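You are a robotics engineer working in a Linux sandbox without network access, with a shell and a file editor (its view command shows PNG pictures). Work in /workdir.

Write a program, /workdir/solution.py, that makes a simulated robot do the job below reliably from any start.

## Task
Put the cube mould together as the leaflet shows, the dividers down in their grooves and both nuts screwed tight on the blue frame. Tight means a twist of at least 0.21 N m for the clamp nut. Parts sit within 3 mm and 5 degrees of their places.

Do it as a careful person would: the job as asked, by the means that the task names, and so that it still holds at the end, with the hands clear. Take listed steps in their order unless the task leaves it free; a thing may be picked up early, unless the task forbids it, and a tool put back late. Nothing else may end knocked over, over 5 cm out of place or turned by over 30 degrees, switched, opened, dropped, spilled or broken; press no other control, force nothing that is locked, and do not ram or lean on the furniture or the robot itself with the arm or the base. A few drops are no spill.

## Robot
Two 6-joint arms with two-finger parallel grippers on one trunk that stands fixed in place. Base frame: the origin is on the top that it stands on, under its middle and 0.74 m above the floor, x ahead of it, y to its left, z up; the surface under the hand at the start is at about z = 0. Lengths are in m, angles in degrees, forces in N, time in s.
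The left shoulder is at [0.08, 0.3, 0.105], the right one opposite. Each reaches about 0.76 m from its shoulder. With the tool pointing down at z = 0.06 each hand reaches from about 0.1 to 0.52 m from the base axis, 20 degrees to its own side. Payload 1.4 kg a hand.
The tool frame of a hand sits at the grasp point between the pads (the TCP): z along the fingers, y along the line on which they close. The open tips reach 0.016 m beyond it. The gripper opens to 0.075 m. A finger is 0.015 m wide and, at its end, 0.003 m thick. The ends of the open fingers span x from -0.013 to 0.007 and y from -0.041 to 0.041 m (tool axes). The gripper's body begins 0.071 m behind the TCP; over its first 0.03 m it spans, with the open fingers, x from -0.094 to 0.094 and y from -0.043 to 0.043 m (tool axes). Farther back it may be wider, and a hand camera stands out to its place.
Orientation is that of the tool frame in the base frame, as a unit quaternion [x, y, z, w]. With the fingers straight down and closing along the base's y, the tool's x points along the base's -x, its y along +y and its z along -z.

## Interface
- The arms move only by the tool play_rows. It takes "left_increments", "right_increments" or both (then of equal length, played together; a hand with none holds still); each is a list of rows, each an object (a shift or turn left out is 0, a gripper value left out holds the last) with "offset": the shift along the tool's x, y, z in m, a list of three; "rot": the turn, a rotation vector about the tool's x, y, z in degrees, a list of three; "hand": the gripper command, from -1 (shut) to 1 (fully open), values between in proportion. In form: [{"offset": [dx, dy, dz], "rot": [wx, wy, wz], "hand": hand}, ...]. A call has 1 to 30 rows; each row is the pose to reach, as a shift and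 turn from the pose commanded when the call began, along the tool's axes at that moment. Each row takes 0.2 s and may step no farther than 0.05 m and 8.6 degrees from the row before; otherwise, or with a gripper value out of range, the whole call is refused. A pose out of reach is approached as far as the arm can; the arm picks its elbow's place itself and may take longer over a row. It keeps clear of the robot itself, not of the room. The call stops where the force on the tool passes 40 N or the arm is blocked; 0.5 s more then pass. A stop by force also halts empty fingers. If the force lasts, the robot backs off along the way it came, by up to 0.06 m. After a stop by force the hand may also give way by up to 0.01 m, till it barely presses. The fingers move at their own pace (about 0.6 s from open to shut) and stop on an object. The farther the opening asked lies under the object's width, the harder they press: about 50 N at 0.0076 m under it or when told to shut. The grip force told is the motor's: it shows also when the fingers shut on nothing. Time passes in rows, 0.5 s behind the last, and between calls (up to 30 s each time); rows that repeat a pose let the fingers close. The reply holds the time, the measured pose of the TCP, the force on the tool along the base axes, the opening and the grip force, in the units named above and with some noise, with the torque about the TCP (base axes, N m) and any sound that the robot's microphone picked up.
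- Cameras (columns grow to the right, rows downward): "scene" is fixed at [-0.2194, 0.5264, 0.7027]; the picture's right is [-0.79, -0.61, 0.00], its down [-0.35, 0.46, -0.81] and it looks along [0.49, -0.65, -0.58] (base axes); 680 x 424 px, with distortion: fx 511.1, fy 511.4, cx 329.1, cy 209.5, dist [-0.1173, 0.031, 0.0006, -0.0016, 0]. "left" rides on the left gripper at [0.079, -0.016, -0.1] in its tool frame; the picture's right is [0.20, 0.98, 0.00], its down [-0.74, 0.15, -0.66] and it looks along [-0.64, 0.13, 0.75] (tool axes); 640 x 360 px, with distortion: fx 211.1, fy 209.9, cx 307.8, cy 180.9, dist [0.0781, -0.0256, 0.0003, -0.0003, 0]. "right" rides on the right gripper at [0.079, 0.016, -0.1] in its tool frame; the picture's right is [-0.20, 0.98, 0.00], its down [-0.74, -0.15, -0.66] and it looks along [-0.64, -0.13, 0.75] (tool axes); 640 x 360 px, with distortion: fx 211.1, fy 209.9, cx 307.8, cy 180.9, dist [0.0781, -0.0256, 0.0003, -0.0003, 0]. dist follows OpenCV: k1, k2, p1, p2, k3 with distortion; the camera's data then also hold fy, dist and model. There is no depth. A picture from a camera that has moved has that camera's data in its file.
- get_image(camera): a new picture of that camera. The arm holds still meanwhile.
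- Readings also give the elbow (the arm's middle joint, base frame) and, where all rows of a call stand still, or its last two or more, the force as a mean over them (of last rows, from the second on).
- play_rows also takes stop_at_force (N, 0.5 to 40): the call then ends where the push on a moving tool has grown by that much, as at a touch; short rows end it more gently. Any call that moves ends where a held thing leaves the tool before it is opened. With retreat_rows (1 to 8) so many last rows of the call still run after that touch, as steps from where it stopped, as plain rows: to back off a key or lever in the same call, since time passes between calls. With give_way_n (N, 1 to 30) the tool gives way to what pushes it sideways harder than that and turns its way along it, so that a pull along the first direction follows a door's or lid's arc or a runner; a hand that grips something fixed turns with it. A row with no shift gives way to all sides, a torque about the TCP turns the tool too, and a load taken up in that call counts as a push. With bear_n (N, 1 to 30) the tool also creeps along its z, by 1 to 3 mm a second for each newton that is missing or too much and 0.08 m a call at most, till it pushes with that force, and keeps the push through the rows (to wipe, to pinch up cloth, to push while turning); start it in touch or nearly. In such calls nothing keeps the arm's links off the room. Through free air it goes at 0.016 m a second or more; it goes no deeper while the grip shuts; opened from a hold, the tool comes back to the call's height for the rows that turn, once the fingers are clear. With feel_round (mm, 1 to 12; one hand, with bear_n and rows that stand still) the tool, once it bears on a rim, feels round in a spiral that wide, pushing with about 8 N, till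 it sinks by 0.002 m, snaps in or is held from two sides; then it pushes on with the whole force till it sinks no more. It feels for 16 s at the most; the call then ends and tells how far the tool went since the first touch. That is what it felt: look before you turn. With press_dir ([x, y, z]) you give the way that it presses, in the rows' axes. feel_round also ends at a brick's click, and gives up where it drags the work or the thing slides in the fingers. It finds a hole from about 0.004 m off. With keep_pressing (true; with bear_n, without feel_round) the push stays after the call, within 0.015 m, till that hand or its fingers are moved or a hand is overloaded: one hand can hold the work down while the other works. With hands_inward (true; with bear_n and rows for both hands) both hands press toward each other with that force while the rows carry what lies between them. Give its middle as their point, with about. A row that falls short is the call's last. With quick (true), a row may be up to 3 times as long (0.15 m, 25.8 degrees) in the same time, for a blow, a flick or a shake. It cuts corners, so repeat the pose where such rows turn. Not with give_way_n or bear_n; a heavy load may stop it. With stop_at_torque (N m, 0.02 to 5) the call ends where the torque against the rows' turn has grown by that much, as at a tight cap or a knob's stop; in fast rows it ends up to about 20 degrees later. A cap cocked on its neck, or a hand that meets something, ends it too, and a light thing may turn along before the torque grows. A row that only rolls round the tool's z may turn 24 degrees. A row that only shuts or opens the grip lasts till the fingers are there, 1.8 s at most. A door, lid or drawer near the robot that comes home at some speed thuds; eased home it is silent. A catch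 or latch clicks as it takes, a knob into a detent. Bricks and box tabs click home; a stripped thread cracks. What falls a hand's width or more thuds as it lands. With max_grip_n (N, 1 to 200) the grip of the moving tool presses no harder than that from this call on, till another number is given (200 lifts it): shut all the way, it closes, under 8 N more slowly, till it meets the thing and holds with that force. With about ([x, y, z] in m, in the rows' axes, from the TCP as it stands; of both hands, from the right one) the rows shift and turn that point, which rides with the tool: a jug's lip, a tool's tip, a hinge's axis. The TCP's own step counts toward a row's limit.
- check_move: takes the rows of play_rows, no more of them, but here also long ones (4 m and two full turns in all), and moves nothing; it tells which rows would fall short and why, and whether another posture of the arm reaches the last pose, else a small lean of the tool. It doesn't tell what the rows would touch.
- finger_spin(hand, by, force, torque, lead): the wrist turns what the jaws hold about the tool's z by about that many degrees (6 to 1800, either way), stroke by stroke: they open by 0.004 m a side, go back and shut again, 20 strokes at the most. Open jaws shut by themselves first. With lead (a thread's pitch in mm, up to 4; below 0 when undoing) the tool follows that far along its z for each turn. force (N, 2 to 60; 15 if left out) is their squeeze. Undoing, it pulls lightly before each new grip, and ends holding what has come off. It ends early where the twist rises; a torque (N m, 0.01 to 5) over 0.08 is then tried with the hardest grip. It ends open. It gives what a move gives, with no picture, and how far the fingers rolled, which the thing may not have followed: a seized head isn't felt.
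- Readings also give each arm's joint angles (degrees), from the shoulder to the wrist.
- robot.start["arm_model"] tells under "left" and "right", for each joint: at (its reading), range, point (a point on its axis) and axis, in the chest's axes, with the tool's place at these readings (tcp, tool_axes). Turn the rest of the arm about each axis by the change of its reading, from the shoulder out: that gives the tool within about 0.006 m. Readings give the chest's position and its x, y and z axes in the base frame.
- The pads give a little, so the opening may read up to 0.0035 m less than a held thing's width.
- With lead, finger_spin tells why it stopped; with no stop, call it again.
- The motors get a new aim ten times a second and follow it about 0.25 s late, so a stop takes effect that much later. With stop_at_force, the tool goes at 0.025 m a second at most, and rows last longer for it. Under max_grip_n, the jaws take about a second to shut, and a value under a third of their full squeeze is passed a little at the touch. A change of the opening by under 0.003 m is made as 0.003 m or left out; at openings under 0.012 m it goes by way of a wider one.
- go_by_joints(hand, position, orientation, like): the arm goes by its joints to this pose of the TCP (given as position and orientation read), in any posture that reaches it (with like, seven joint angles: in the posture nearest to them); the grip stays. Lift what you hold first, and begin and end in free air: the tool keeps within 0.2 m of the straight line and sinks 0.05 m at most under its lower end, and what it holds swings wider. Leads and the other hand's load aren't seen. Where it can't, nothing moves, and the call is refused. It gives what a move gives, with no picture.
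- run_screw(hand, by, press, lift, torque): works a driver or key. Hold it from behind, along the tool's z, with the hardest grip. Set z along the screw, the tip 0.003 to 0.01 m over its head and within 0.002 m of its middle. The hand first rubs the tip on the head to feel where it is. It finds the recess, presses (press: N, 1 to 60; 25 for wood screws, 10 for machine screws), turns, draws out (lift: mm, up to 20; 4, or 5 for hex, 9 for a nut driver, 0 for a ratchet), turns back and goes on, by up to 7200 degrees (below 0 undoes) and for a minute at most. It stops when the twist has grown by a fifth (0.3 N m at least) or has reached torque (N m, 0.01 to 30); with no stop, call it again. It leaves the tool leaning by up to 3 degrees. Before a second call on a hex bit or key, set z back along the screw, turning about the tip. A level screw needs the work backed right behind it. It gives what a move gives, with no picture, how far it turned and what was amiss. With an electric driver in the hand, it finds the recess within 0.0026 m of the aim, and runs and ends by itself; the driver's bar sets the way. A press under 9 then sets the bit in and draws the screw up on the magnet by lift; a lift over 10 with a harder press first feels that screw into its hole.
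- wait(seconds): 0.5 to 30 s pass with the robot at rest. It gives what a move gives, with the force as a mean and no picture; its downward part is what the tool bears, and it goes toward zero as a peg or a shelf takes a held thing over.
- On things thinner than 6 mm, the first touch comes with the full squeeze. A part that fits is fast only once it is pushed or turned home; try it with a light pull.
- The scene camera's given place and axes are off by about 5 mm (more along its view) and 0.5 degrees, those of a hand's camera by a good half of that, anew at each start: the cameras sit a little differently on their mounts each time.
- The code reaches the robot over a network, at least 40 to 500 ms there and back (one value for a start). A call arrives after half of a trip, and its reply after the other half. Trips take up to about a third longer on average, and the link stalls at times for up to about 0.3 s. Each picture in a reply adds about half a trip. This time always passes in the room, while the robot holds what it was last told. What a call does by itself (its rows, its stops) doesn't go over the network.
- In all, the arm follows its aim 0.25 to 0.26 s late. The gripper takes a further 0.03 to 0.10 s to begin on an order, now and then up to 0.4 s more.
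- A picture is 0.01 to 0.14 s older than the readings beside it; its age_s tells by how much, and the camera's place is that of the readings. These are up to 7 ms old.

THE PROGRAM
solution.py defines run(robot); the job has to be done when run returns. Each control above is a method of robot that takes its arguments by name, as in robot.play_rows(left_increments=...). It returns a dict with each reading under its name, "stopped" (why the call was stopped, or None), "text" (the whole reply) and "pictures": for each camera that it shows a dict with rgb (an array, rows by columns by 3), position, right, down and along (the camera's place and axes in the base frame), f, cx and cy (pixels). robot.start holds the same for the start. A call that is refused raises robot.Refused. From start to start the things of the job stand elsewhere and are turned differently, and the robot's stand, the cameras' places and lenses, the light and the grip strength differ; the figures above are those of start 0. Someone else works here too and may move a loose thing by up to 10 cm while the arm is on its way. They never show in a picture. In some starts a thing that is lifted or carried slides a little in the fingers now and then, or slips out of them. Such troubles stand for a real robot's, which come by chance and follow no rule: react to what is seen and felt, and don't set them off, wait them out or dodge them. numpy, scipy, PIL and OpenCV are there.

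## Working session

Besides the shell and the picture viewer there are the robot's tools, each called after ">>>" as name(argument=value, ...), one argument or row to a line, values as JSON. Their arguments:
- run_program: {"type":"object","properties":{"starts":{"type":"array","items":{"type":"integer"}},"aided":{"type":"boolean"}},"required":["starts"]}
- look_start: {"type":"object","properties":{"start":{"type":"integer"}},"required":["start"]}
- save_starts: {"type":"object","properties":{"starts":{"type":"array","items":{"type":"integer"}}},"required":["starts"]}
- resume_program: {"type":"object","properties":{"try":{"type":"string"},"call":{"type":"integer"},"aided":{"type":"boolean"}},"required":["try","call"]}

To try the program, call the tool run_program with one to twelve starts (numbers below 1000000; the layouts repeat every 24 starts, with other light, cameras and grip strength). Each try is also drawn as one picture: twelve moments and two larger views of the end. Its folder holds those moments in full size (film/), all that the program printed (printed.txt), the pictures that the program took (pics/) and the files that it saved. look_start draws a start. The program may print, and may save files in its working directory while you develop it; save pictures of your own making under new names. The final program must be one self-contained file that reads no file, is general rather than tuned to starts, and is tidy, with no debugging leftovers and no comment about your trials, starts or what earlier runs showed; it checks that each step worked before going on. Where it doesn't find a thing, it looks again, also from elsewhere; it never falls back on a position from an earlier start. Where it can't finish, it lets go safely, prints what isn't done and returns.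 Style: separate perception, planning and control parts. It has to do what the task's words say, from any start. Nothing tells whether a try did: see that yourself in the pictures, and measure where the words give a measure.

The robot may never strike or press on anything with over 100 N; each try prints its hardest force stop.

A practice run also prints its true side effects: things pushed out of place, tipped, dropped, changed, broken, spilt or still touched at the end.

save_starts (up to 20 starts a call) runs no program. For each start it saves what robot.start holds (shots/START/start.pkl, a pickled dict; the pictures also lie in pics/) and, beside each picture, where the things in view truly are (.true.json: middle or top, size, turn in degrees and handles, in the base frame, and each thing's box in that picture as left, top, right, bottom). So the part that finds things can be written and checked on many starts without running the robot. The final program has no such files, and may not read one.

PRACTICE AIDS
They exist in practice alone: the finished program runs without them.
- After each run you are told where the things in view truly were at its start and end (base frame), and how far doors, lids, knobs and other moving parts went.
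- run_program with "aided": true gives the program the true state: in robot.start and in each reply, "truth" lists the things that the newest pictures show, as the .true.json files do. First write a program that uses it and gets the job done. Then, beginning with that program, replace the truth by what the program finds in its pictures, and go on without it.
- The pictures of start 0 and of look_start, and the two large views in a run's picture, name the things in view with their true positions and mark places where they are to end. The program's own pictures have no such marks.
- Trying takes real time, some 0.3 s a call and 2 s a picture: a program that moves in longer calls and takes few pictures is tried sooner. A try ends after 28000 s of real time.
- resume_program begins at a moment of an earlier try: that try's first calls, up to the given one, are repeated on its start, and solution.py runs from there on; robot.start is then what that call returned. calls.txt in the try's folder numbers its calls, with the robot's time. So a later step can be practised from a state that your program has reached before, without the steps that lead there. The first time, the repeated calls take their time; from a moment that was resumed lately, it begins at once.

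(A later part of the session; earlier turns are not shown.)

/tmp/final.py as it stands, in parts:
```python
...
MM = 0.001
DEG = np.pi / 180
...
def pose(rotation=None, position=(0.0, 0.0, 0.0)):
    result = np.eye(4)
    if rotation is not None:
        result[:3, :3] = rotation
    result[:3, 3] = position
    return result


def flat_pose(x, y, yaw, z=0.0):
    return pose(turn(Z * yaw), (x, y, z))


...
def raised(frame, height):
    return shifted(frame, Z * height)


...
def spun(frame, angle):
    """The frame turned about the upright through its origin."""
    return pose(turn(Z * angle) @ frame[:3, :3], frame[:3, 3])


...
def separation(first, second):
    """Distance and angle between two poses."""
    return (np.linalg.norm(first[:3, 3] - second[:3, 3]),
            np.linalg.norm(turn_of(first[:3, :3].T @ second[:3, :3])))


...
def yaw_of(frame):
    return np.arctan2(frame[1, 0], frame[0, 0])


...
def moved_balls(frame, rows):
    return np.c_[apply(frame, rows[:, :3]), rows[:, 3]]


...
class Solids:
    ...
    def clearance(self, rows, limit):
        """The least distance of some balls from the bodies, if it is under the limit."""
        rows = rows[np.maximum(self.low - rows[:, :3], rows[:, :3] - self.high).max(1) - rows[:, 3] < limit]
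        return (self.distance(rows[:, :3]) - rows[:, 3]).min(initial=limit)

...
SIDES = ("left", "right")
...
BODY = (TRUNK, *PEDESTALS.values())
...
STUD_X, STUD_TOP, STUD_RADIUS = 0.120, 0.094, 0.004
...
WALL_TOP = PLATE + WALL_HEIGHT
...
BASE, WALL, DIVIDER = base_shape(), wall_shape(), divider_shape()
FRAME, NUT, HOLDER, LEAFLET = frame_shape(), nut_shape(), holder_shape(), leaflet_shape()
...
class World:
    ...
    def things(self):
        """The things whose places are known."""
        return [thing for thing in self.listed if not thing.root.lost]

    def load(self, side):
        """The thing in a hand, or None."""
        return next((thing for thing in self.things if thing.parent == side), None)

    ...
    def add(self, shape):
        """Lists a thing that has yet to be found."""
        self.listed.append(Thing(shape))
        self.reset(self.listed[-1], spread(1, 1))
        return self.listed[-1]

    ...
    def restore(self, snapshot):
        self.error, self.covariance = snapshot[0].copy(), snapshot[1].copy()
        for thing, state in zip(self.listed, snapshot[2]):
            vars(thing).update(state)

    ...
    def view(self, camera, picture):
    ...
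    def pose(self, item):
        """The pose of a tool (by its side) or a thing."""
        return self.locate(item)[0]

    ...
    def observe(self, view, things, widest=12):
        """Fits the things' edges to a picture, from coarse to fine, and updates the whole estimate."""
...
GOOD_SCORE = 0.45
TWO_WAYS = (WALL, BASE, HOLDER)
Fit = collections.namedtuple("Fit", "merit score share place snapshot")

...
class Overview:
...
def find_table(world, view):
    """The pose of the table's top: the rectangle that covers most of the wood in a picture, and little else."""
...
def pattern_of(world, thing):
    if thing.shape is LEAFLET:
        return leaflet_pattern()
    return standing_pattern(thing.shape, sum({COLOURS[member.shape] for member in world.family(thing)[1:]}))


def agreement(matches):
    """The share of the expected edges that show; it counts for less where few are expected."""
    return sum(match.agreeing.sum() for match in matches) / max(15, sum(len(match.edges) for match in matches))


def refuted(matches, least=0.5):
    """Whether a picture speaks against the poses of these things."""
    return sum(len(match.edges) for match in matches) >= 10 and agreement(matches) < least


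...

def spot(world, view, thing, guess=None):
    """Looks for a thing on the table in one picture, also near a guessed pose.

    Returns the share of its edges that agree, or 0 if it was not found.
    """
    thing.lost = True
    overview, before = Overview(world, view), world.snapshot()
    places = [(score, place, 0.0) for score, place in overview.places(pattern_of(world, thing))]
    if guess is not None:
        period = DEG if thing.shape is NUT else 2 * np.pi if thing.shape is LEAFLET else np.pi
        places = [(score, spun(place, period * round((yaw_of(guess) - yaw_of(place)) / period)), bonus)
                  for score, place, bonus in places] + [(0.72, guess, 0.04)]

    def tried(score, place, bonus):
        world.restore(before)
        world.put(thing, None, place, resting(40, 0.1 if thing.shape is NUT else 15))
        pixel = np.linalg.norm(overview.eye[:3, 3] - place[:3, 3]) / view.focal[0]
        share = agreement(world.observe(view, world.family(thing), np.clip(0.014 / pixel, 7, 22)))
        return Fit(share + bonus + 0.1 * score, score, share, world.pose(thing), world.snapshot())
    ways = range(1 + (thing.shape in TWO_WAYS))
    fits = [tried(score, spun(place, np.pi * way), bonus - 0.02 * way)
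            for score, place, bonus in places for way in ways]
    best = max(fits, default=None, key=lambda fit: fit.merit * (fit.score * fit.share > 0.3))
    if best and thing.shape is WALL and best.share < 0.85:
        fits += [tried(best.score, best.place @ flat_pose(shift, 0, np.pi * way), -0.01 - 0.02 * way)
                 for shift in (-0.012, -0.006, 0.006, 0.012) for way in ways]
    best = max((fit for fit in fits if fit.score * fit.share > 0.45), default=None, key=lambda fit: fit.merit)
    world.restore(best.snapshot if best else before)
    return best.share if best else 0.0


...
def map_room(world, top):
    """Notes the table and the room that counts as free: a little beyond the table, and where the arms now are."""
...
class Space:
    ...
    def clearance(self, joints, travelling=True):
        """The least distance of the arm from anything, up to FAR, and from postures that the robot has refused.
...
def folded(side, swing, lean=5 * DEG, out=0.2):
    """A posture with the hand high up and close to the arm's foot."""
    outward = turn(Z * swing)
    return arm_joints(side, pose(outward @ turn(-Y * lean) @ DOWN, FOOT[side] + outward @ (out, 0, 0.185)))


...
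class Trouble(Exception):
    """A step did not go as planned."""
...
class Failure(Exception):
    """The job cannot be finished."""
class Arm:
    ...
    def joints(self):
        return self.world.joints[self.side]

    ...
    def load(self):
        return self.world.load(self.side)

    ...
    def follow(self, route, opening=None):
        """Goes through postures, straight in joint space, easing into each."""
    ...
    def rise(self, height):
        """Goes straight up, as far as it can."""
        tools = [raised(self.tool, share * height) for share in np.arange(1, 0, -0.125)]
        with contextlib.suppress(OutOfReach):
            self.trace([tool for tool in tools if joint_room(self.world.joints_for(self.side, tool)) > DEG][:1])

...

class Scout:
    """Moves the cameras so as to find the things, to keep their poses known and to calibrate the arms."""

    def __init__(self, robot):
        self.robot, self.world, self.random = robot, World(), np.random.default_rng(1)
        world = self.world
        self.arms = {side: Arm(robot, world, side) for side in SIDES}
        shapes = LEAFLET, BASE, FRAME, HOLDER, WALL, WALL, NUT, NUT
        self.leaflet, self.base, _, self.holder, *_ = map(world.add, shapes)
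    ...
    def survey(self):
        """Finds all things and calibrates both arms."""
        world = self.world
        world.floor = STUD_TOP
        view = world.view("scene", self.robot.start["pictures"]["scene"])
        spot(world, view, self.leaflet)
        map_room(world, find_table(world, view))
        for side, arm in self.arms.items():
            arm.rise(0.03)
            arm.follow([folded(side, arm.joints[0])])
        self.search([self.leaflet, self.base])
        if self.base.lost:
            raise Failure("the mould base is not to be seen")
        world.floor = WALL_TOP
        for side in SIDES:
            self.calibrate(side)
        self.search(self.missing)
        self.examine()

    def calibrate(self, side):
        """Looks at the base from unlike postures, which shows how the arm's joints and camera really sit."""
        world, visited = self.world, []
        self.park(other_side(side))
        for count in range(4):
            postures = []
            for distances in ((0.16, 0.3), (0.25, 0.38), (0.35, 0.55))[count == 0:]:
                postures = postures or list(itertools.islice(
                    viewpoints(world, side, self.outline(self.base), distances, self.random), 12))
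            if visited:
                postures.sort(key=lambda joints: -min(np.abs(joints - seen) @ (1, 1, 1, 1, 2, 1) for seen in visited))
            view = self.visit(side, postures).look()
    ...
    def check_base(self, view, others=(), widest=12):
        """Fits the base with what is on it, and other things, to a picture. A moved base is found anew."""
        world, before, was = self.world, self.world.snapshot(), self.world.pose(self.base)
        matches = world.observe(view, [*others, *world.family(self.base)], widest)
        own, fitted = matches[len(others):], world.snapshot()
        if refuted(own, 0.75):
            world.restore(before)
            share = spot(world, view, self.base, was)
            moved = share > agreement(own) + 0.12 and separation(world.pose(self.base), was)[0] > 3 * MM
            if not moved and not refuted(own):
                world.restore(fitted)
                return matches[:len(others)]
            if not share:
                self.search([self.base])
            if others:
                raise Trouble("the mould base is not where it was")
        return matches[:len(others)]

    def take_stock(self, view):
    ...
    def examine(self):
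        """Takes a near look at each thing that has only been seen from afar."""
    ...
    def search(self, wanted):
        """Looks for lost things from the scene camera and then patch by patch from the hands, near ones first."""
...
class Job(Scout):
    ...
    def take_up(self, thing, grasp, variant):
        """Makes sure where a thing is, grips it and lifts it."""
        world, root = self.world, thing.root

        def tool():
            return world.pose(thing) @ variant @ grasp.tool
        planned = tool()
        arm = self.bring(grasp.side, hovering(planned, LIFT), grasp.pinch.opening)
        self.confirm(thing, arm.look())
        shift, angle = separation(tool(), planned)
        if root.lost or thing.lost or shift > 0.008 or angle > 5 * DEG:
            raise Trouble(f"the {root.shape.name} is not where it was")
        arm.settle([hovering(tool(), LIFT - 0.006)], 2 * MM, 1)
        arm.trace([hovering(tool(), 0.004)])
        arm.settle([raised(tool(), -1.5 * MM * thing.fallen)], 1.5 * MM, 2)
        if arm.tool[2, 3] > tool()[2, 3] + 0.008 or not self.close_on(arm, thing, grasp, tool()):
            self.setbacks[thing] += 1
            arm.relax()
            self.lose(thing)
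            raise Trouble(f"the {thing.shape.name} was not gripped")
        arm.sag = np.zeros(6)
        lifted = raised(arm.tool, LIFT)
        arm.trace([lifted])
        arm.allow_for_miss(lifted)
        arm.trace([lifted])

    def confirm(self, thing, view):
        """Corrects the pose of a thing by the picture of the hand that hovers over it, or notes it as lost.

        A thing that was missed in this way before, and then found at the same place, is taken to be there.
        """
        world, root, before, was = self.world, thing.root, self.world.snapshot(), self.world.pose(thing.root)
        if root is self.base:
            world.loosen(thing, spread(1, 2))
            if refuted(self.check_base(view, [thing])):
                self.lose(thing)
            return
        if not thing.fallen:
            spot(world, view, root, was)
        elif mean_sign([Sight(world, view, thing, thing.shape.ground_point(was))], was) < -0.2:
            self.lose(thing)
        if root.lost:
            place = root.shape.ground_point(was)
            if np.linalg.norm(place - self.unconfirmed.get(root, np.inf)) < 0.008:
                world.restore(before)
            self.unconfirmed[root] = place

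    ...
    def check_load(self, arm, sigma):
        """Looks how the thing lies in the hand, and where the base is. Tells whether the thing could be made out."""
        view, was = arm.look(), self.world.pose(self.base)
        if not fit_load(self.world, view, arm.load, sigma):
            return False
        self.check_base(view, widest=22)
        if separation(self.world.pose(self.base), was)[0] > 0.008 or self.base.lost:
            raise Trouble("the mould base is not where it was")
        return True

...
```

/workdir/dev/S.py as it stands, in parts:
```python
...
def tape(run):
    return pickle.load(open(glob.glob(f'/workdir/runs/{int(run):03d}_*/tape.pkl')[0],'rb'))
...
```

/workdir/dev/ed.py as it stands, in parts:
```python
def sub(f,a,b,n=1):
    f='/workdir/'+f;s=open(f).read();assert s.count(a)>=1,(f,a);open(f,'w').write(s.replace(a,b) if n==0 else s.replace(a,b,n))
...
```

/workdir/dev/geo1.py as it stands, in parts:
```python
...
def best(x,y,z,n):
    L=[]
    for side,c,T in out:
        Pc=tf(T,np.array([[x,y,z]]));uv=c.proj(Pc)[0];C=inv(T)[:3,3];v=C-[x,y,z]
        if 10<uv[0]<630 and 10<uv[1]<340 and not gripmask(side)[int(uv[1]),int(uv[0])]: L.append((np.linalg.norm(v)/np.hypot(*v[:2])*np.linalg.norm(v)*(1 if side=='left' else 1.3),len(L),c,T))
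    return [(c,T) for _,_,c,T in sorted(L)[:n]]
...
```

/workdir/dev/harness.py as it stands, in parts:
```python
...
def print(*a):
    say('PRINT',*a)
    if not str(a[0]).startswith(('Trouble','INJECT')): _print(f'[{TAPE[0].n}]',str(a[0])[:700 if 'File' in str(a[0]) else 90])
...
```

```bash
cd /workdir && cat src/f_arm.py; grep -n "BODY\|^def \|^class \|^[A-Z_, ]* = " src/b_models.py | cut -c1-150
```

```text
# ======================================================================================
# Control: one arm
# ======================================================================================

ROW_SHIFT, ROW_TURN, MOST_ROWS = 0.04, 8 * DEG, 30
SIDEWAYS = np.array([1, 1, 0, 0, 0, 1])
MOST_SAG = spread(15, 5)


class Trouble(Exception):
    """A step did not go as planned."""


class NoRoute(Trouble):
    """An arm has no free way to where it should go."""


class OutOfReach(Trouble):
    """An arm cannot take a posture that was planned."""


class Failure(Exception):
    """The job cannot be finished."""


class Arm:
    """Moves one arm. It keeps the pose last commanded (the aim), which has to lead the soft arm by its sag."""

    def __init__(self, robot, world, side):
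        self.robot, self.world, self.side = robot, world, side
        self.skew, self.sag = np.zeros(6), np.zeros(6)
        self.note(robot.start)
        self.aim = self.measured

    def note(self, reply):
        self.measured = pose(Rotation.from_quat(reply[f"{self.side}_orientation"]).as_matrix(),
                             reply[f"{self.side}_position"])
        self.force = np.array(reply[f"{self.side}_ft_force"])
        self.moment = np.array(reply[f"{self.side}_moment"])
        self.world.gaps[self.side] = reply[f"{self.side}_finger_gap"]
        self.world.note_joints(self.side, arm_joints(self.side, self.measured) + self.skew)

    @property
    def gap(self):
        return self.world.gaps[self.side]

    @property
    def joints(self):
        return self.world.joints[self.side]

    @property
    def tool(self):
        """Where the tool really is."""
        return self.world.pose(self.side)

    @property
    def load(self):
        return self.world.load(self.side)

    @property
    def load_gone(self):
        return self.load is not None and self.gap < self.load.pinch.width - 4 * MM

    def tool_for(self, frame):
        """The tool pose that has the thing in the hand at this pose."""
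        return frame @ inverse(self.world.local_pose(self.load))

    def look(self):
        view = self.world.view(self.side, self.robot.get_image(camera=self.side)["pictures"][self.side])
        self.skew = view.joints - arm_joints(self.side, self.measured)
        return view

    def play(self, aims, opening=None, **options):
        """Goes through the aims, one to a row, with rows in between where a step is too long."""
        aims = [aim for start, end in itertools.pairwise([self.aim] + aims) for aim in line(start, end, ROW_SHIFT)]
        grip = {} if opening is None else {"hand": float(np.clip(2 * opening / FULL_GAP - 1, -1, 1))}
        for first in range(0, len(aims), MOST_ROWS):
            batch = aims[first:first + MOST_ROWS]
            steps = [inverse(self.aim) @ aim for aim in batch]
            rows = [{"offset": step[:3, 3].tolist(), "rot": (turn_of(step) / DEG).tolist(), **grip} for step in steps]
            reply = self.robot.play_rows(**{f"{self.side}_increments": rows}, **options)
            self.note(reply)
            self.aim = batch[-1]
            if reply["stopped"]:
                self.aim = self.measured
                raise Trouble(f"the {self.side} arm was stopped: {reply['stopped']}")
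            if "out of reach" in reply["text"]:
                self.aim = self.measured
                self.refuse(self.joints, arm_joints(self.side, aims[-1]))
                raise OutOfReach(f"the {self.side} arm fell short of its way")
            if self.load_gone:
                raise Trouble(f"the {self.load.shape.name} is no longer in the hand")

    def grip(self, opening, **options):
        self.play([self.aim] * 4, opening, **options)

    def aim_at(self, joints):
        """The aim for a posture; it leads by as much of the sag as stays within reach."""
        tool = arm_frames(self.side, np.clip(joints - self.skew, JOINT_LOW, JOINT_HIGH))[-1]
        aims = (displaced(tool, share * self.sag) for share in (1, 0.75, 0.5, 0.25))
        return next((aim for aim in aims if joint_room(arm_joints(self.side, aim)) > 0), tool)

    def aim_for(self, tool):
        """The aim that brings the tool really to this pose."""
        joints = self.world.joints_for(self.side, tool)
        if joint_room(joints) < 0.5 * DEG:
            raise OutOfReach(f"the {self.side} arm cannot reach there")
        return self.aim_at(joints)

    def follow(self, route, opening=None):
        """Goes through postures, straight in joint space, easing into each."""
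        aims, start = [self.aim], self.joints
        for end in route:
            count = int(travel_length(start, end) / 0.004) + 2
            fine = [self.aim_at(joints) for joints in np.linspace(start, end, count)]
            for index, (here, ahead) in enumerate(itertools.pairwise(fine)):
                shift, angle = separation(aims[-1], ahead)
                easing = min(1.0, (0.25 if end is route[-1] else 0.45) + 0.05 * (count - index))
                if shift > ROW_SHIFT * easing or angle > ROW_TURN * easing:
                    aims.append(here)
            aims.append(fine[-1])
            start = end
        self.play(aims[1:] + aims[-1:], opening)

    def travel(self, postures, opening=None):
        """Goes to the first of some postures to which there is a free route."""
        self.get_clear()
        space = Space(self.world, self.side, max(self.gap, opening or 0))
        postures = (joints for joints in postures if joint_room(joints) > 0 and space.clearance(joints) > -3 * MM)
        for joints in itertools.islice(postures, 4):
            route = space.route(self.joints, joints)
            if route:
                return self.follow(route, opening)
        raise NoRoute(f"the {self.side} arm has no free route")

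    def go_to(self, tool, opening=None):
        """Travels to a true tool pose. If there is no route, later plans keep away from that posture."""
        joints = self.world.joints_for(self.side, tool)
        try:
            self.travel([joints], opening)
        except NoRoute:
            self.refuse(joints)
            raise

    def refuse(self, *postures):
        self.world.refused[self.side] += [joints for joints in postures if joints is not None]

    def rise(self, height):
        """Goes straight up, as far as it can."""
        tools = [raised(self.tool, share * height) for share in np.arange(1, 0, -0.125)]
        with contextlib.suppress(OutOfReach):
            self.trace([tool for tool in tools if joint_room(self.world.joints_for(self.side, tool)) > DEG][:1])

    def get_clear(self):
        """Goes straight up until neither the hand nor its load is close to anything, if that helps."""
        space = Space(self.world, self.side, self.gap)
        for height in np.arange(0, 0.09, 0.01):
            joints = self.world.joints_for(self.side, raised(self.tool, height))
            if joint_room(joints) > DEG and space.clearance(joints) > 5 * MM:
                if height:
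                    self.rise(height + 0.004)
                return

    def trace(self, tools, step=0.01, opening=None, **options):
        """Takes the tool straight through these true poses."""
        aims = [self.aim] + [self.aim_for(tool) for tool in tools]
        aims = [aim for start, end in itertools.pairwise(aims) for aim in line(start, end, step)]
        self.play(aims + (aims[-1:] or [self.aim]), opening, **options)

    def allow_for_miss(self, tool, gain=0.8):
        """Takes the tool's miss of this pose into the sag."""
        self.sag = np.clip(self.sag + gain * offset(tool, self.tool), -MOST_SAG, MOST_SAG)

    def settle(self, tools, tolerance=1.2 * MM, tries=3, step=0.01):
        """Goes through poses in free air and corrects the aim until the tool is really at the last."""
        self.trace(tools, step)
        for _ in range(tries):
            shift, angle = separation(self.tool, tools[-1])
            if shift + 0.03 * angle < tolerance:
                break
            self.allow_for_miss(tools[-1])
            self.trace(tools[-1:])

    def relax(self):
        """Stops pushing or carrying: the aim goes to where the arm is."""
        self.sag = np.zeros(6)
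        self.play(line(self.aim, self.measured, 0.006))


def line(start, end, step):
    """Poses along the straight way between two poses, without the first."""
    shift, angle = separation(start, end)
    count = int(max(shift / step, angle / min(ROW_TURN, step * 5))) + 1
    return [blend(start, end, (index + 1) / count) for index in range(count)]


5:SIDES = ("left", "right")
6:FOOT = {"left": np.array([0.06, 0.3, 0.0]), "right": np.array([0.06, -0.3, 0.0])}
7:JOINT_AXES = (Z, Y, Y, Y, X, Z)
8:JOINT_STEPS = np.array([(0, 0, 0), (0.02, 0, 0.105), (0, 0, 0.264), (0.245, 0, 0.06), (0, 0, -0.074), (0, 0, 0)])
9:JOINT_LOW = np.array([-148, -88, -66, -178, -88, -118]) * DEG
10:JOINT_HIGH = np.array([148, 118, 85, -2, 88, 118]) * DEG
11:WRIST_TO_TOOL = pose(DOWN, (-0.044, 0.0, -0.1663))
12:FULL_GAP = 0.075
13:TIP = 0.016
16:def other_side(side):
20:def camera_mount(sign):
25:MOUNT = {"left": camera_mount(1), "right": camera_mount(-1)}
28:def arm_frames(side, joints):
36:def arm_joints(side, tool):
56:def joint_room(joints):
61:def finger_slices(*slices):
66:FINGER = Solids([finger_slices((16, -6, 2.7), (1, -18.5, 5.5), (-11, -29, 7.7)),
69:PALM = Solids([prism(rectangle(0.102, 0.096, -0.043), -0.1, -0.064)])
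72:def finger_poses(gap):
77:def strung(start, end, count, radius):
81:FINGER_BALLS = balls(surface_points(FINGER.bodies, 7 * MM))
82:WRIST_BALLS = np.vstack([balls(surface_points(PALM.bodies, 16 * MM), 2 * MM),
85:UPPER_ARM_BALLS = 6
86:LINK_BALLS = {1: strung((0, 0, 0.06), (0, 0, 0.264), UPPER_ARM_BALLS, 0.037),
92:def hand_balls(side, gap):
98:def link_balls(frames):
102:def arm_balls(frames):
108:def pedestal(side):
113:PEDESTALS = {side: Solids(pedestal(side)) for side in SIDES}
114:TRUNK = Solids([prism(circle(0.052, corners=12), 0, 0.115),
117:BODY = (TRUNK, *PEDESTALS.values())
125:TINTS = {"dark": (-0.75, -0.45, 0.2), "steel": (-0.9, -0.3, 1.2), "blue": (-0.95, -0.1, 0.75),
128:TINT_NAMES = list(TINTS)
129:OUTLINE, CREASE, ALWAYS = range(3)
132:def rim(outline, height, facing, tint, mode=OUTLINE, step=3 * MM):
148:def uprights(outline, bottom, top, tint, step=3 * MM):
157:def carried(frame, edges):
163:def silhouette(outline, bottom, top, tint, step=3 * MM):
168:class Shape:
195:TABLE_SIZE = (0.8, 1.2)
196:PLATE, WALL_HEIGHT, FRAME_HEIGHT, NUT_HEIGHT = 0.012, 0.050, 0.012, 0.016
197:STUD_X, STUD_TOP, STUD_RADIUS = 0.120, 0.094, 0.004
198:PIN_X, PIN_Y, PIN_TOP = 0.107, 0.033, 0.028
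199:WALL_WIDTH, WALL_END, LUG_END, LUG_HEIGHT = 0.016, 0.093, 0.115, 0.008
200:GROOVES, GROOVE_WIDTH, GROOVE_DEPTH = (-0.084, -0.028, 0.028, 0.084), 0.0072, 0.004
201:DIVIDER_THICK, DIVIDER_WIDTH = 0.006, 0.057
202:SLOTS, SLOT_FLOOR = (-0.066, -0.022, 0.022, 0.066), 0.010
203:WINDOW_LENGTH, WINDOW_WIDTH, FRAME_WIDTH = 0.162, 0.050, 0.082
204:NUT_RADIUS, HUB_RADIUS, HUB_HEIGHT = 0.0143, 0.0075, 0.006
205:WALL_TOP = PLATE + WALL_HEIGHT
206:FRAME_TOP = WALL_TOP + FRAME_HEIGHT
207:THREAD_START, THREAD_PITCH = 0.0815, 0.00125
210:def base_shape():
217:def wall_shape():
233:def divider_shape():
243:def frame_shape(tip_width=0.032, shoulder=0.100):
254:def nut_shape():
262:def holder_shape():
268:BOARD = pose(turn(X * 59.7 * DEG), (0.0, -0.0965, 0.008))
269:BOARD_WIDTH, BOARD_HEIGHT = 0.42, 0.297
270:TOP_VIEW = (0.137, 0.057, 0.126, 0.061)
273:def leaflet_shape():
282:def fingers_shape(gap):
293:BASE, WALL, DIVIDER = base_shape(), wall_shape(), divider_shape()
294:FRAME, NUT, HOLDER, LEAFLET = frame_shape(), nut_shape(), holder_shape(), leaflet_shape()
```

```bash
cd /workdir && sed -n 105,296p src/b_models.py
```

```text
    return np.vstack([link_balls(frames), moved_balls(frames[-1], np.array(hand))])


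def pedestal(side):
    x, y, _ = FOOT[side]
    return [prism(circle(0.046, x + 0.005, y, 8), 0, 0.14), prism(rectangle(0.075, 0.205, x, y), 0, 0.008)]


PEDESTALS = {side: Solids(pedestal(side)) for side in SIDES}
TRUNK = Solids([prism(circle(0.052, corners=12), 0, 0.115),
                np.vstack([prism(circle(0.028, x, corners=8), z, z + 0.01) for x, z in ((0, 0.1), (-0.165, 0.54))]),
                prism(circle(0.03, -0.16, corners=8), 0.54, 0.64), prism(rectangle(0.085, 0.135, -0.122), 0.62, 0.7)])
BODY = (TRUNK, *PEDESTALS.values())


# ======================================================================================
# Models: the things
# ======================================================================================

# Mixes of red, green and blue, each counted against the table's wood, in which a thing stands out.
TINTS = {"dark": (-0.75, -0.45, 0.2), "steel": (-0.9, -0.3, 1.2), "blue": (-0.95, -0.1, 0.75),
         "brass": (0.9, 0.5, -1.4), "light": (0.7, 0.5, 0.0), "black": (-0.35, -0.4, -0.3),
         "paper": (-0.7, 0.0, 1.0)}
TINT_NAMES = list(TINTS)
OUTLINE, CREASE, ALWAYS = range(3)


def rim(outline, height, facing, tint, mode=OUTLINE, step=3 * MM):
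    """Samples along the rim of a level face that faces up (1) or down (-1).

    A row holds the point, the rim's direction, the normals of the face and of the flank, the tint and
    the mode. An OUTLINE counts only where it borders the background, a CREASE wherever the face shows.
    """
    rows = []
    for start, end in zip(outline, np.roll(outline, -1, axis=0)):
        along = unit(end - start)
        count = max(1, round(np.linalg.norm(end - start) / step))
        for share in (np.arange(count) + 0.5) / count:
            rows.append([*(start + share * (end - start)), height, *along, 0, 0, 0, facing,
                         along[1], -along[0], 0, TINT_NAMES.index(tint), mode])
    return np.array(rows)


def uprights(outline, bottom, top, tint, step=3 * MM):
    """Samples along the upright edges of a prism, in the form of rim()."""
    along = unit(np.roll(outline, -1, axis=0) - outline)
    normals = np.c_[along[:, 1], -along[:, 0], np.zeros(len(along))]
    return np.array([[*corner, z, *Z, *before, *after, TINT_NAMES.index(tint), OUTLINE]
                     for corner, before, after in zip(outline, np.roll(normals, 1, axis=0), normals)
                     for z in np.arange(bottom + step / 2, top, step)])


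def carried(frame, edges):
    """Edge samples moved by a pose."""
    directions = edges[:, 3:12].reshape(-1, 3) @ frame[:3, :3].T
    return np.c_[apply(frame, edges[:, :3]), directions.reshape(-1, 9), edges[:, 12:]]


def silhouette(outline, bottom, top, tint, step=3 * MM):
    return np.vstack([rim(outline, top, 1, tint, step=step), rim(outline, bottom, -1, tint, step=step),
                      uprights(outline, bottom, top, tint, step)])


class Shape:
    """What is known of a kind of thing: its convex bodies and the edges that show in pictures."""

    def __init__(self, name, bodies, edges):
        self.name = name
        self.solids = Solids(bodies)
        self.edges = np.vstack(edges)

    def balls(self):
        return balls(surface_points(self.solids.bodies, 9 * MM))

    def lying(self, roll, pitch):
        """The pose in which the thing lies on the table at the origin, turned by these degrees about x or y."""
        rotation = turn(np.array([roll, pitch, 0]) * DEG)
        lowest = (self.solids.corners @ rotation[2]).min()
        return pose(rotation, -rotation @ self.solids.centre * (1, 1, 0) - Z * lowest)

    def ground_point(self, frame):
        """The point of the table under the middle of the thing at this pose."""
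        return apply(frame, self.solids.centre) * (1, 1, 0)

    def half_turns(self):
        """The thing as it is, and turned half round about each of its axes."""
        return [nudge(np.r_[0, 0, 0, axis * np.pi], self.solids.centre) for axis in (0 * Z, Z, X, Y)]


TABLE_SIZE = (0.8, 1.2)
PLATE, WALL_HEIGHT, FRAME_HEIGHT, NUT_HEIGHT = 0.012, 0.050, 0.012, 0.016
STUD_X, STUD_TOP, STUD_RADIUS = 0.120, 0.094, 0.004
PIN_X, PIN_Y, PIN_TOP = 0.107, 0.033, 0.028
WALL_WIDTH, WALL_END, LUG_END, LUG_HEIGHT = 0.016, 0.093, 0.115, 0.008
GROOVES, GROOVE_WIDTH, GROOVE_DEPTH = (-0.084, -0.028, 0.028, 0.084), 0.0072, 0.004
DIVIDER_THICK, DIVIDER_WIDTH = 0.006, 0.057
SLOTS, SLOT_FLOOR = (-0.066, -0.022, 0.022, 0.066), 0.010
WINDOW_LENGTH, WINDOW_WIDTH, FRAME_WIDTH = 0.162, 0.050, 0.082
NUT_RADIUS, HUB_RADIUS, HUB_HEIGHT = 0.0143, 0.0075, 0.006
WALL_TOP = PLATE + WALL_HEIGHT
FRAME_TOP = WALL_TOP + FRAME_HEIGHT
THREAD_START, THREAD_PITCH = 0.0815, 0.00125


def base_shape():
    plate = rectangle(0.274, 0.116)
    studs = [prism(circle(STUD_RADIUS, x, corners=8), PLATE, STUD_TOP) for x in (-STUD_X, STUD_X)]
    pins = [prism(rectangle(0.006, 0.006, x, y), PLATE, PIN_TOP) for x in (-PIN_X, PIN_X) for y in (-PIN_Y, PIN_Y)]
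    return Shape("base", [prism(plate, 0, PLATE)] + studs + pins, [silhouette(plate, 0.002, PLATE, "dark", 4 * MM)])


def wall_shape():
    """The grooves are on the wall's -y side."""
    half, floor = WALL_WIDTH / 2, WALL_WIDTH / 2 - GROOVE_DEPTH
    top = [(-WALL_END, -half), (WALL_END, -half), (WALL_END, half)]
    for x in GROOVES[::-1]:
        right, left = x + GROOVE_WIDTH / 2, x - GROOVE_WIDTH / 2
        top += [(right, half), (right, floor), (left, floor), (left, half)]
    top = -np.array(top + [(-WALL_END, half)])
    lug = rectangle(LUG_END - WALL_END, WALL_WIDTH, (LUG_END + WALL_END) / 2)
    lugs = [prism(outline, 0, LUG_HEIGHT) for outline in (lug, -lug)]
    lug_rim = rim(rectangle(2 * LUG_END, WALL_WIDTH), LUG_HEIGHT, 1, "steel", CREASE)
    holes = [rim(circle(0.0036, x, corners=8)[::-1], LUG_HEIGHT, 1, "steel", CREASE) for x in (-PIN_X, PIN_X)]
    return Shape("wall", [prism(rectangle(2 * WALL_END, WALL_WIDTH), 0, WALL_HEIGHT)] + lugs,
                 [rim(top, WALL_HEIGHT, 1, "steel", CREASE, 2 * MM), lug_rim[np.abs(lug_rim[:, 0]) > WALL_END]] + holes)


def divider_shape():
    """The broad faces mirror their surroundings, so only the rims of the narrow faces count."""
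    outline = rectangle(DIVIDER_THICK, DIVIDER_WIDTH)
    edges = [rim(outline, WALL_HEIGHT, 1, "brass", CREASE, 2 * MM), rim(outline, 0, -1, "brass", CREASE, 2 * MM)]
    end = rim(rectangle(DIVIDER_THICK, WALL_HEIGHT), DIVIDER_WIDTH / 2, 1, "brass", CREASE, 2 * MM)
    edges += [carried(pose(turn(X * sign * 90 * DEG), Z * WALL_HEIGHT / 2), end) for sign in (1, -1)]
    edges = np.vstack(edges)
    return Shape("divider", [prism(outline, 0, WALL_HEIGHT)], edges[edges[:, 11] < 0.5])


def frame_shape(tip_width=0.032, shoulder=0.100):
    end = np.array([(shoulder, -FRAME_WIDTH / 2), (0.136, -tip_width / 2), (0.136, tip_width / 2),
                    (shoulder, FRAME_WIDTH / 2)])
    end_body = np.vstack([end, [(WINDOW_LENGTH / 2, y) for y in (FRAME_WIDTH / 2, -FRAME_WIDTH / 2)]])
    rail = rectangle(WINDOW_LENGTH + 0.002, (FRAME_WIDTH - WINDOW_WIDTH) / 2)
    rails = [rail + (0, sign * (FRAME_WIDTH + WINDOW_WIDTH) / 4) for sign in (1, -1)]
    window = rectangle(WINDOW_LENGTH, WINDOW_WIDTH)[::-1]
    return Shape("frame", [prism(outline, 0, FRAME_HEIGHT) for outline in rails + [end_body, -end_body]],
                 [rim(outline, FRAME_HEIGHT, 1, "blue", CREASE) for outline in (np.vstack([end, -end]), window)])


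def nut_shape():
    """A knurled disc that stands on a narrow hub."""
    return Shape("nut", [prism(circle(NUT_RADIUS, corners=12), HUB_HEIGHT, NUT_HEIGHT),
                         prism(circle(HUB_RADIUS, corners=8), 0, HUB_HEIGHT)],
                 [silhouette(circle(NUT_RADIUS, corners=36), HUB_HEIGHT, NUT_HEIGHT, "black"),
                  silhouette(circle(HUB_RADIUS, corners=18), 0, HUB_HEIGHT, "black")])


def holder_shape():
    plate = rectangle(0.180, 0.076)
    ribs = [prism(rectangle(0.018, 0.066, x), SLOT_FLOOR, 0.022) for x in SLOTS]
    return Shape("holder", [prism(plate, 0, SLOT_FLOOR)] + ribs, [silhouette(plate, 0, SLOT_FLOOR, "dark", 4 * MM)])


BOARD = pose(turn(X * 59.7 * DEG), (0.0, -0.0965, 0.008))
BOARD_WIDTH, BOARD_HEIGHT = 0.42, 0.297
TOP_VIEW = (0.137, 0.057, 0.126, 0.061)


def leaflet_shape():
    """A board that leans back over its foot and faces -y, with a dark picture of the mould from above."""
    profile = [(-0.0965, 0.0), (-0.0965, 0.008), (0.054, 0.265), (0.06, 0.262), (0.0965, 0.0)]
    border = rim(rectangle(BOARD_WIDTH, BOARD_HEIGHT, 0, BOARD_HEIGHT / 2 - 0.003), 0, 1, "paper", CREASE, 10 * MM)
    edges = np.vstack([border[border[:, 1] < 0.1], rim(rectangle(*TOP_VIEW), 0, 1, "black", CREASE, 6 * MM)])
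    body = [(x, y, z) for x in (-BOARD_WIDTH / 2, BOARD_WIDTH / 2) for y, z in profile]
    return Shape("leaflet", [body], carried(BOARD, edges))


def fingers_shape(gap):
    """Both fingers in the tool frame, with their outer front edges and inner rear edges."""
    lines = [(Y, [(6.45, 3.4, 12), (6.4, 5.45, 1), (6.4, 7.45, -10.5), (6.4, 14.7, -28), (6.3, 22.3, -46)]),
             (-Y, [(-5.85, 0.1, 15), (-9.25, 0.05, 11), (-18.4, 0.15, 1), (-33.9, 1.25, -16), (-51.2, 2.45, -35)])]
    edges = [[*apply(finger, start + share * (end - start)), *finger[:3, :3] @ unit(end - start), 0, 0, 0,
              *finger[:3, :3] @ outward, TINT_NAMES.index("black"), ALWAYS]
             for finger in finger_poses(gap) for outward, line in lines
             for start, end in itertools.pairwise(np.array(line) * MM) for share in np.arange(0.1, 1, 0.2)]
    return Shape("fingers", [apply(finger, body) for finger in finger_poses(gap) for body in FINGER.bodies], edges)


BASE, WALL, DIVIDER = base_shape(), wall_shape(), divider_shape()
FRAME, NUT, HOLDER, LEAFLET = frame_shape(), nut_shape(), holder_shape(), leaflet_shape()
```

```bash
cd /workdir && export OMP_NUM_THREADS=1 && ls shots | tr '\n' ' '; cat dev/ed.py; cat > /tmp/b.py <<'E'
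import sys,pickle,glob,json,re
import numpy as np
ns={};exec(open('/tmp/final.py').read(),ns);g=type('G',(),ns)
import os
seen=set();ok=bad=no=0
ds=sorted(glob.glob('/workdir/runs/03[01]_start*'))+sorted(glob.glob('/workdir/runs/02[78]_start*'))+sorted(glob.glob('/workdir/runs/017_start*'))
for d in ds:
    st=int(d.split('start')[1])
    if st in seen or not os.path.exists(d+'/tape.pkl'): continue
    seen.add(st)
    L=pickle.load(open(d+'/tape.pkl','rb'))
    class R: start=L[0][2]
    S=ns['Scout'](R);w=S.world
    v=w.view('scene',R.start['pictures']['scene']);ns['spot'](w,v,S.leaflet)
    r=ns['spot'](w,v,S.base)
    m=re.findall(r'spot (\w+) base \(([-\d.]+),([-\d.]+)',open(d+'/log.txt').read())
    print(st,st%24,round(r,2),ns['P3'](w.pose(S.base)) if 0 else w.pose(S.base)[:2,3].round(3),m[:1],flush=True)
E
python3 /tmp/b.py
```

```text
0 1 10 11 12 13 14 15 16 17 18 19 2 20 21 22 23 3 4 5 6 7 8 9 def sub(f,a,b,n=1):
    f='/workdir/'+f;s=open(f).read();assert s.count(a)>=1,(f,a);open(f,'w').write(s.replace(a,b) if n==0 else s.replace(a,b,n))
A,B,C,D,P,F,G,H='src/a_geometry.py','src/b_models.py','src/c_perception.py','src/d_search.py','src/e_planning.py','src/f_arm.py','src/g_job.py','dev/harness.py'
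T='src/d_tfallen.py'
168 0 0.96 [ 0.22  -0.247] [('scene', '0.219', '-0.247')]
169 1 0.0 [0. 0.] [('scene', '0.327', '-0.272')]
170 2 1.0 [0.388 0.221] [('scene', '0.390', '0.223')]
171 3 0.99 [ 0.271 -0.322] [('right', '0.183', '-0.327')]
172 4 1.0 [ 0.24 -0.1 ] [('scene', '0.239', '-0.100')]
173 5 1.0 [ 0.295 -0.258] [('scene', '0.295', '-0.258')]
174 6 1.0 [ 0.244 -0.068] [('scene', '0.244', '-0.068')]
175 7 1.0 [ 0.301 -0.069] [('scene', '0.299', '-0.070')]
176 8 0.99 [0.245 0.111] [('scene', '0.245', '0.112')]
177 9 1.0 [ 0.234 -0.021] [('scene', '0.233', '-0.024')]
178 10 0.95 [ 0.286 -0.075] [('scene', '0.287', '-0.072')]
179 11 1.0 [ 0.307 -0.105] [('right', '0.307', '-0.095')]
144 0 1.0 [ 0.214 -0.228] [('scene', '0.216', '-0.240')]
145 1 1.0 [ 0.336 -0.263] [('scene', '0.334', '-0.264')]
146 2 1.0 [0.398 0.213] [('scene', '0.398', '0.213')]
147 3 1.0 [ 0.267 -0.329] [('scene', '0.267', '-0.329')]
148 4 1.0 [ 0.236 -0.109] [('scene', '0.241', '-0.105')]
149 5 1.0 [ 0.306 -0.271] [('scene', '0.306', '-0.271')]
150 6 1.0 [ 0.251 -0.079] [('scene', '0.252', '-0.087')]
151 7 0.99 [ 0.311 -0.074] [('scene', '0.312', '-0.070')]
152 8 0.96 [0.243 0.107] [('left', '0.239', '0.115')]
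153 9 1.0 [ 0.246 -0.017] [('scene', '0.243', '-0.021')]
154 10 0.0 [0. 0.] [('right', '0.297', '-0.057')]
155 11 1.0 [ 0.299 -0.094] [('scene', '0.299', '-0.095')]
156 12 0.99 [ 0.286 -0.293] [('left', '0.308', '-0.314')]
157 13 1.0 [ 0.342 -0.177] [('scene', '0.342', '-0.177')]
158 14 1.0 [ 0.352 -0.05 ] [('right', '0.336', '-0.029')]
159 15 1.0 [ 0.354 -0.039] [('scene', '0.355', '-0.038')]
160 16 0.99 [ 0.275 -0.063] [('scene', '0.276', '-0.064')]
161 17 1.0 [ 0.254 -0.125] [('right', '0.248', '-0.121')]
162 18 0.0 [0. 0.] [('right', '0.283', '-0.086')]
163 19 1.0 [ 0.285 -0.272] [('scene', '0.285', '-0.272')]
164 20 1.0 [ 0.186 -0.031] [('scene', '0.184', '-0.036')]
165 21 0.99 [ 0.286 -0.203] [('scene', '0.287', '-0.203')]
166 22 1.0 [ 0.392 -0.263] [('scene', '0.392', '-0.263')]
167 23 1.0 [ 0.314 -0.094] [('scene', '0.313', '-0.094')]
48 0 0.96 [ 0.229 -0.234] [('scene', '0.228', '-0.234')]
49 1 0.0 [0. 0.] [('scene', '0.339', '-0.270')]
50 2 1.0 [0.395 0.213] [('scene', '0.392', '0.215')]
51 3 0.94 [ 0.271 -0.3  ] [('scene', '0.276', '-0.305')]
52 4 1.0 [ 0.233 -0.115] [('scene', '0.235', '-0.113')]
53 5 1.0 [ 0.307 -0.258] [('scene', '0.312', '-0.262')]
54 6 1.0 [ 0.255 -0.061] [('right', '0.248', '-0.071')]
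55 7 0.97 [ 0.307 -0.072] [('scene', '0.307', '-0.067')]
56 8 0.0 [0. 0.] [('left', '0.242', '0.111')]
57 9 1.0 [ 0.232 -0.024] [('scene', '0.233', '-0.025')]
58 10 1.0 [ 0.305 -0.068] [('scene', '0.304', '-0.069')]
59 11 1.0 [ 0.299 -0.089] [('right', '0.308', '-0.098')]
```

```bash
cd /workdir && export OMP_NUM_THREADS=1 && grep -n "def clearance" -A14 src/a_geometry.py; python3 - <<'E'
import sys;sys.path.insert(0,'dev')
from ed import *
sub(D,"TWO_WAYS = (WALL, BASE, HOLDER)\n","""# By how much more of its edges a thing has to agree before it is taken to be turned half round.
HALF_TURN_ODDS = {WALL: 0.02, BASE: 0.2, HOLDER: 0.2}
""")
sub(D,'''    places = [(score, place, 0.0) for score, place in overview.places(pattern_of(world, thing))]
    if guess is not None:
        period = DEG if thing.shape is NUT else 2 * np.pi if thing.shape is LEAFLET else np.pi
        places = [(score, spun(place, period * round((yaw_of(guess) - yaw_of(place)) / period)), bonus)
                  for score, place, bonus in places] + [(0.72, guess, 0.04)]
''','''    period = DEG if thing.shape is NUT else 2 * np.pi if thing.shape is LEAFLET else np.pi
    yaw = yaw_of(thing.local if guess is None else guess)
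    places = [(score, spun(place, period * round((yaw - yaw_of(place)) / period)), 0.0)
              for score, place in overview.places(pattern_of(world, thing)) if not within_robot(thing.shape, place)]
    places += [(0.72, guess, 0.04)] * (guess is not None)
''')
sub(D,'''    ways = range(1 + (thing.shape in TWO_WAYS))
    fits = [tried(score, spun(place, np.pi * way), bonus - 0.02 * way)
            for score, place, bonus in places for way in ways]
''','''    ways = [(0, 0)] + [(np.pi, HALF_TURN_ODDS.get(thing.shape))] * (thing.shape in HALF_TURN_ODDS)
    fits = [tried(score, spun(place, way), bonus - odds) for score, place, bonus in places for way, odds in ways]
''')
sub(D,'''        fits += [tried(best.score, best.place @ flat_pose(shift, 0, np.pi * way), -0.01 - 0.02 * way)
                 for shift in (-0.012, -0.006, 0.006, 0.012) for way in ways]
''','''        fits += [tried(best.score, best.place @ flat_pose(shift, 0, way), -0.01 - odds)
                 for shift in (-0.012, -0.006, 0.006, 0.012) for way, odds in ways]
''')
sub(D,'''def spot(world, view, thing, guess=None):''','''def within_robot(shape, place):
    """Whether a thing at this place would reach well into the robot's columns."""
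    points = moved_balls(raised(place, 0.03), shape.balls)
    return min(solids.clearance(points, 0.0) for solids in BODY) < -0.025


def spot(world, view, thing, guess=None):''')
sub(G,'''        view = world.view("scene", self.robot.start["pictures"]["scene"])
        spot(world, view, self.leaflet)
        map_room(world, find_table(world, view))
        for side, arm in self.arms.items():
            arm.rise(0.03)
            arm.follow([folded(side, arm.joints[0])])
        self.search([self.leaflet, self.base])
        if self.base.lost:
            raise Failure("the mould base is not to be seen")
        world.floor = WALL_TOP
        for side in SIDES:
            self.calibrate(side)
        self.search(self.missing)
        self.examine()
''','''        view = world.view("scene", self.robot.start["pictures"]["scene"])
        spot(world, view, self.leaflet)
        map_room(world, find_table(world, view))
        spot(world, view, self.base)
        for side, arm in self.arms.items():
            arm.rise(0.03)
            arm.follow([folded(side, arm.joints[0])])
        for _ in range(3):
            try:
                return self.get_bearings()
            except Trouble as trouble:
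                print(f"Trouble: {trouble}")
                self.base.lost = True
        raise Failure("the mould base could not be looked at")

    def get_bearings(self):
        """Finds the base, calibrates both arms by it and looks for the other things."""
        self.world.floor = STUD_TOP
        self.search([self.leaflet, self.base])
        if self.base.lost:
            raise Trouble("the mould base is not to be seen")
        self.world.floor = WALL_TOP
        for side in SIDES:
            self.calibrate(side)
        self.search(self.missing)
''')
sub(G,'''        if refuted(own, 0.75):
            world.restore(before)
            share = spot(world, view, self.base, was)
            moved = share > agreement(own) + 0.12 and separation(world.pose(self.base), was)[0] > 3 * MM
            if not moved and not refuted(own):
                world.restore(fitted)
                return matches[:len(others)]
            if not share:
                self.search([self.base])
            if others:
                raise Trouble("the mould base is not where it was")
        return matches[:len(others)]
''','''        if not refuted(own, 0.75):
            return matches[:len(others)]
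        world.restore(before)
        share = spot(world, view, self.base, was)
        shift = separation(world.pose(self.base), was)[0]
        if not refuted(own) and (share < agreement(own) + 0.12 or shift < 3 * MM):
            world.restore(fitted)
            return matches[:len(others)]
        if not share:
            self.search([self.base])
        if others and (not share or shift > MOVED):
            raise Trouble("the mould base is not where it was")
        return world.observe(view, others, widest) if others else []
''')
sub(G,'''class Scout:''','''# A thing that turns out to be farther than this from where it was thought to be calls for a new plan.
MOVED = 0.008


class Scout:''')
sub(G,"was)[0] > 0.008 or self.base.lost","was)[0] > MOVED or self.base.lost")
sub(G,"shift > 0.008 or angle","shift > MOVED or angle")
sub(G,"self.unconfirmed.get(root, np.inf)) < 0.008","self.unconfirmed.get(root, np.inf)) < MOVED")
E
grep -n TWO_WAYS src/*; dev/mk.sh; cat > /tmp/a.py <<'E'
import numpy as np
ns={};exec(open('/tmp/final.py').read(),ns)
for x in (0.183,0.2,0.22,0.24,0.26): print(x,ns['within_robot'](ns['BASE'],ns['flat_pose'](x,-0.327,0.12)))
E
python3 /tmp/a.py; (timeout 550 python3 dev/mock.py 3 > /tmp/m3.txt 2>&1 &  timeout 550 python3 dev/mock.py 11 > /tmp/m11.txt 2>&1; wait); tail -n 4 /tmp/m3.txt /tmp/m11.txt | cut -c1-200
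```

```text
193:    def clearance(self, rows, limit):
194-        """The least distance of some balls from the bodies, if it is under the limit."""
195-        rows = rows[np.maximum(self.low - rows[:, :3], rows[:, :3] - self.high).max(1) - rows[:, 3] < limit]
196-        return (self.distance(rows[:, :3]) - rows[:, 3]).min(initial=limit)
197-
198-    def depth(self, rows):
199-        """How far some balls lie inside the bodies, at the least."""
200-        return -(self.distance(rows[:, :3]) + rows[:, 3]).max()
201-
202-    def hide(self, points, eye, margin):
203-        """Which points the bodies, grown by the margin, hide from an eye outside of them."""
204-        start = self.planes[..., :3] @ points.T + self.planes[..., 3:] - margin
205-        end = (self.planes[..., :3] @ eye + self.planes[..., 3])[..., None] - margin
206-        slope = end - start
207-        crossing = -start / np.where(np.abs(slope) < 1e-12, 1e-12, slope)
0.183 True
0.2 True
0.22 True
0.24 False
0.26 False
==> /tmp/m3.txt <==
3: [629] The mould is assembled.
   rows 4230 [629] cpu 23

==> /tmp/m11.txt <==
11: [517] The mould is assembled.
   rows 4023 [517] cpu 31
```

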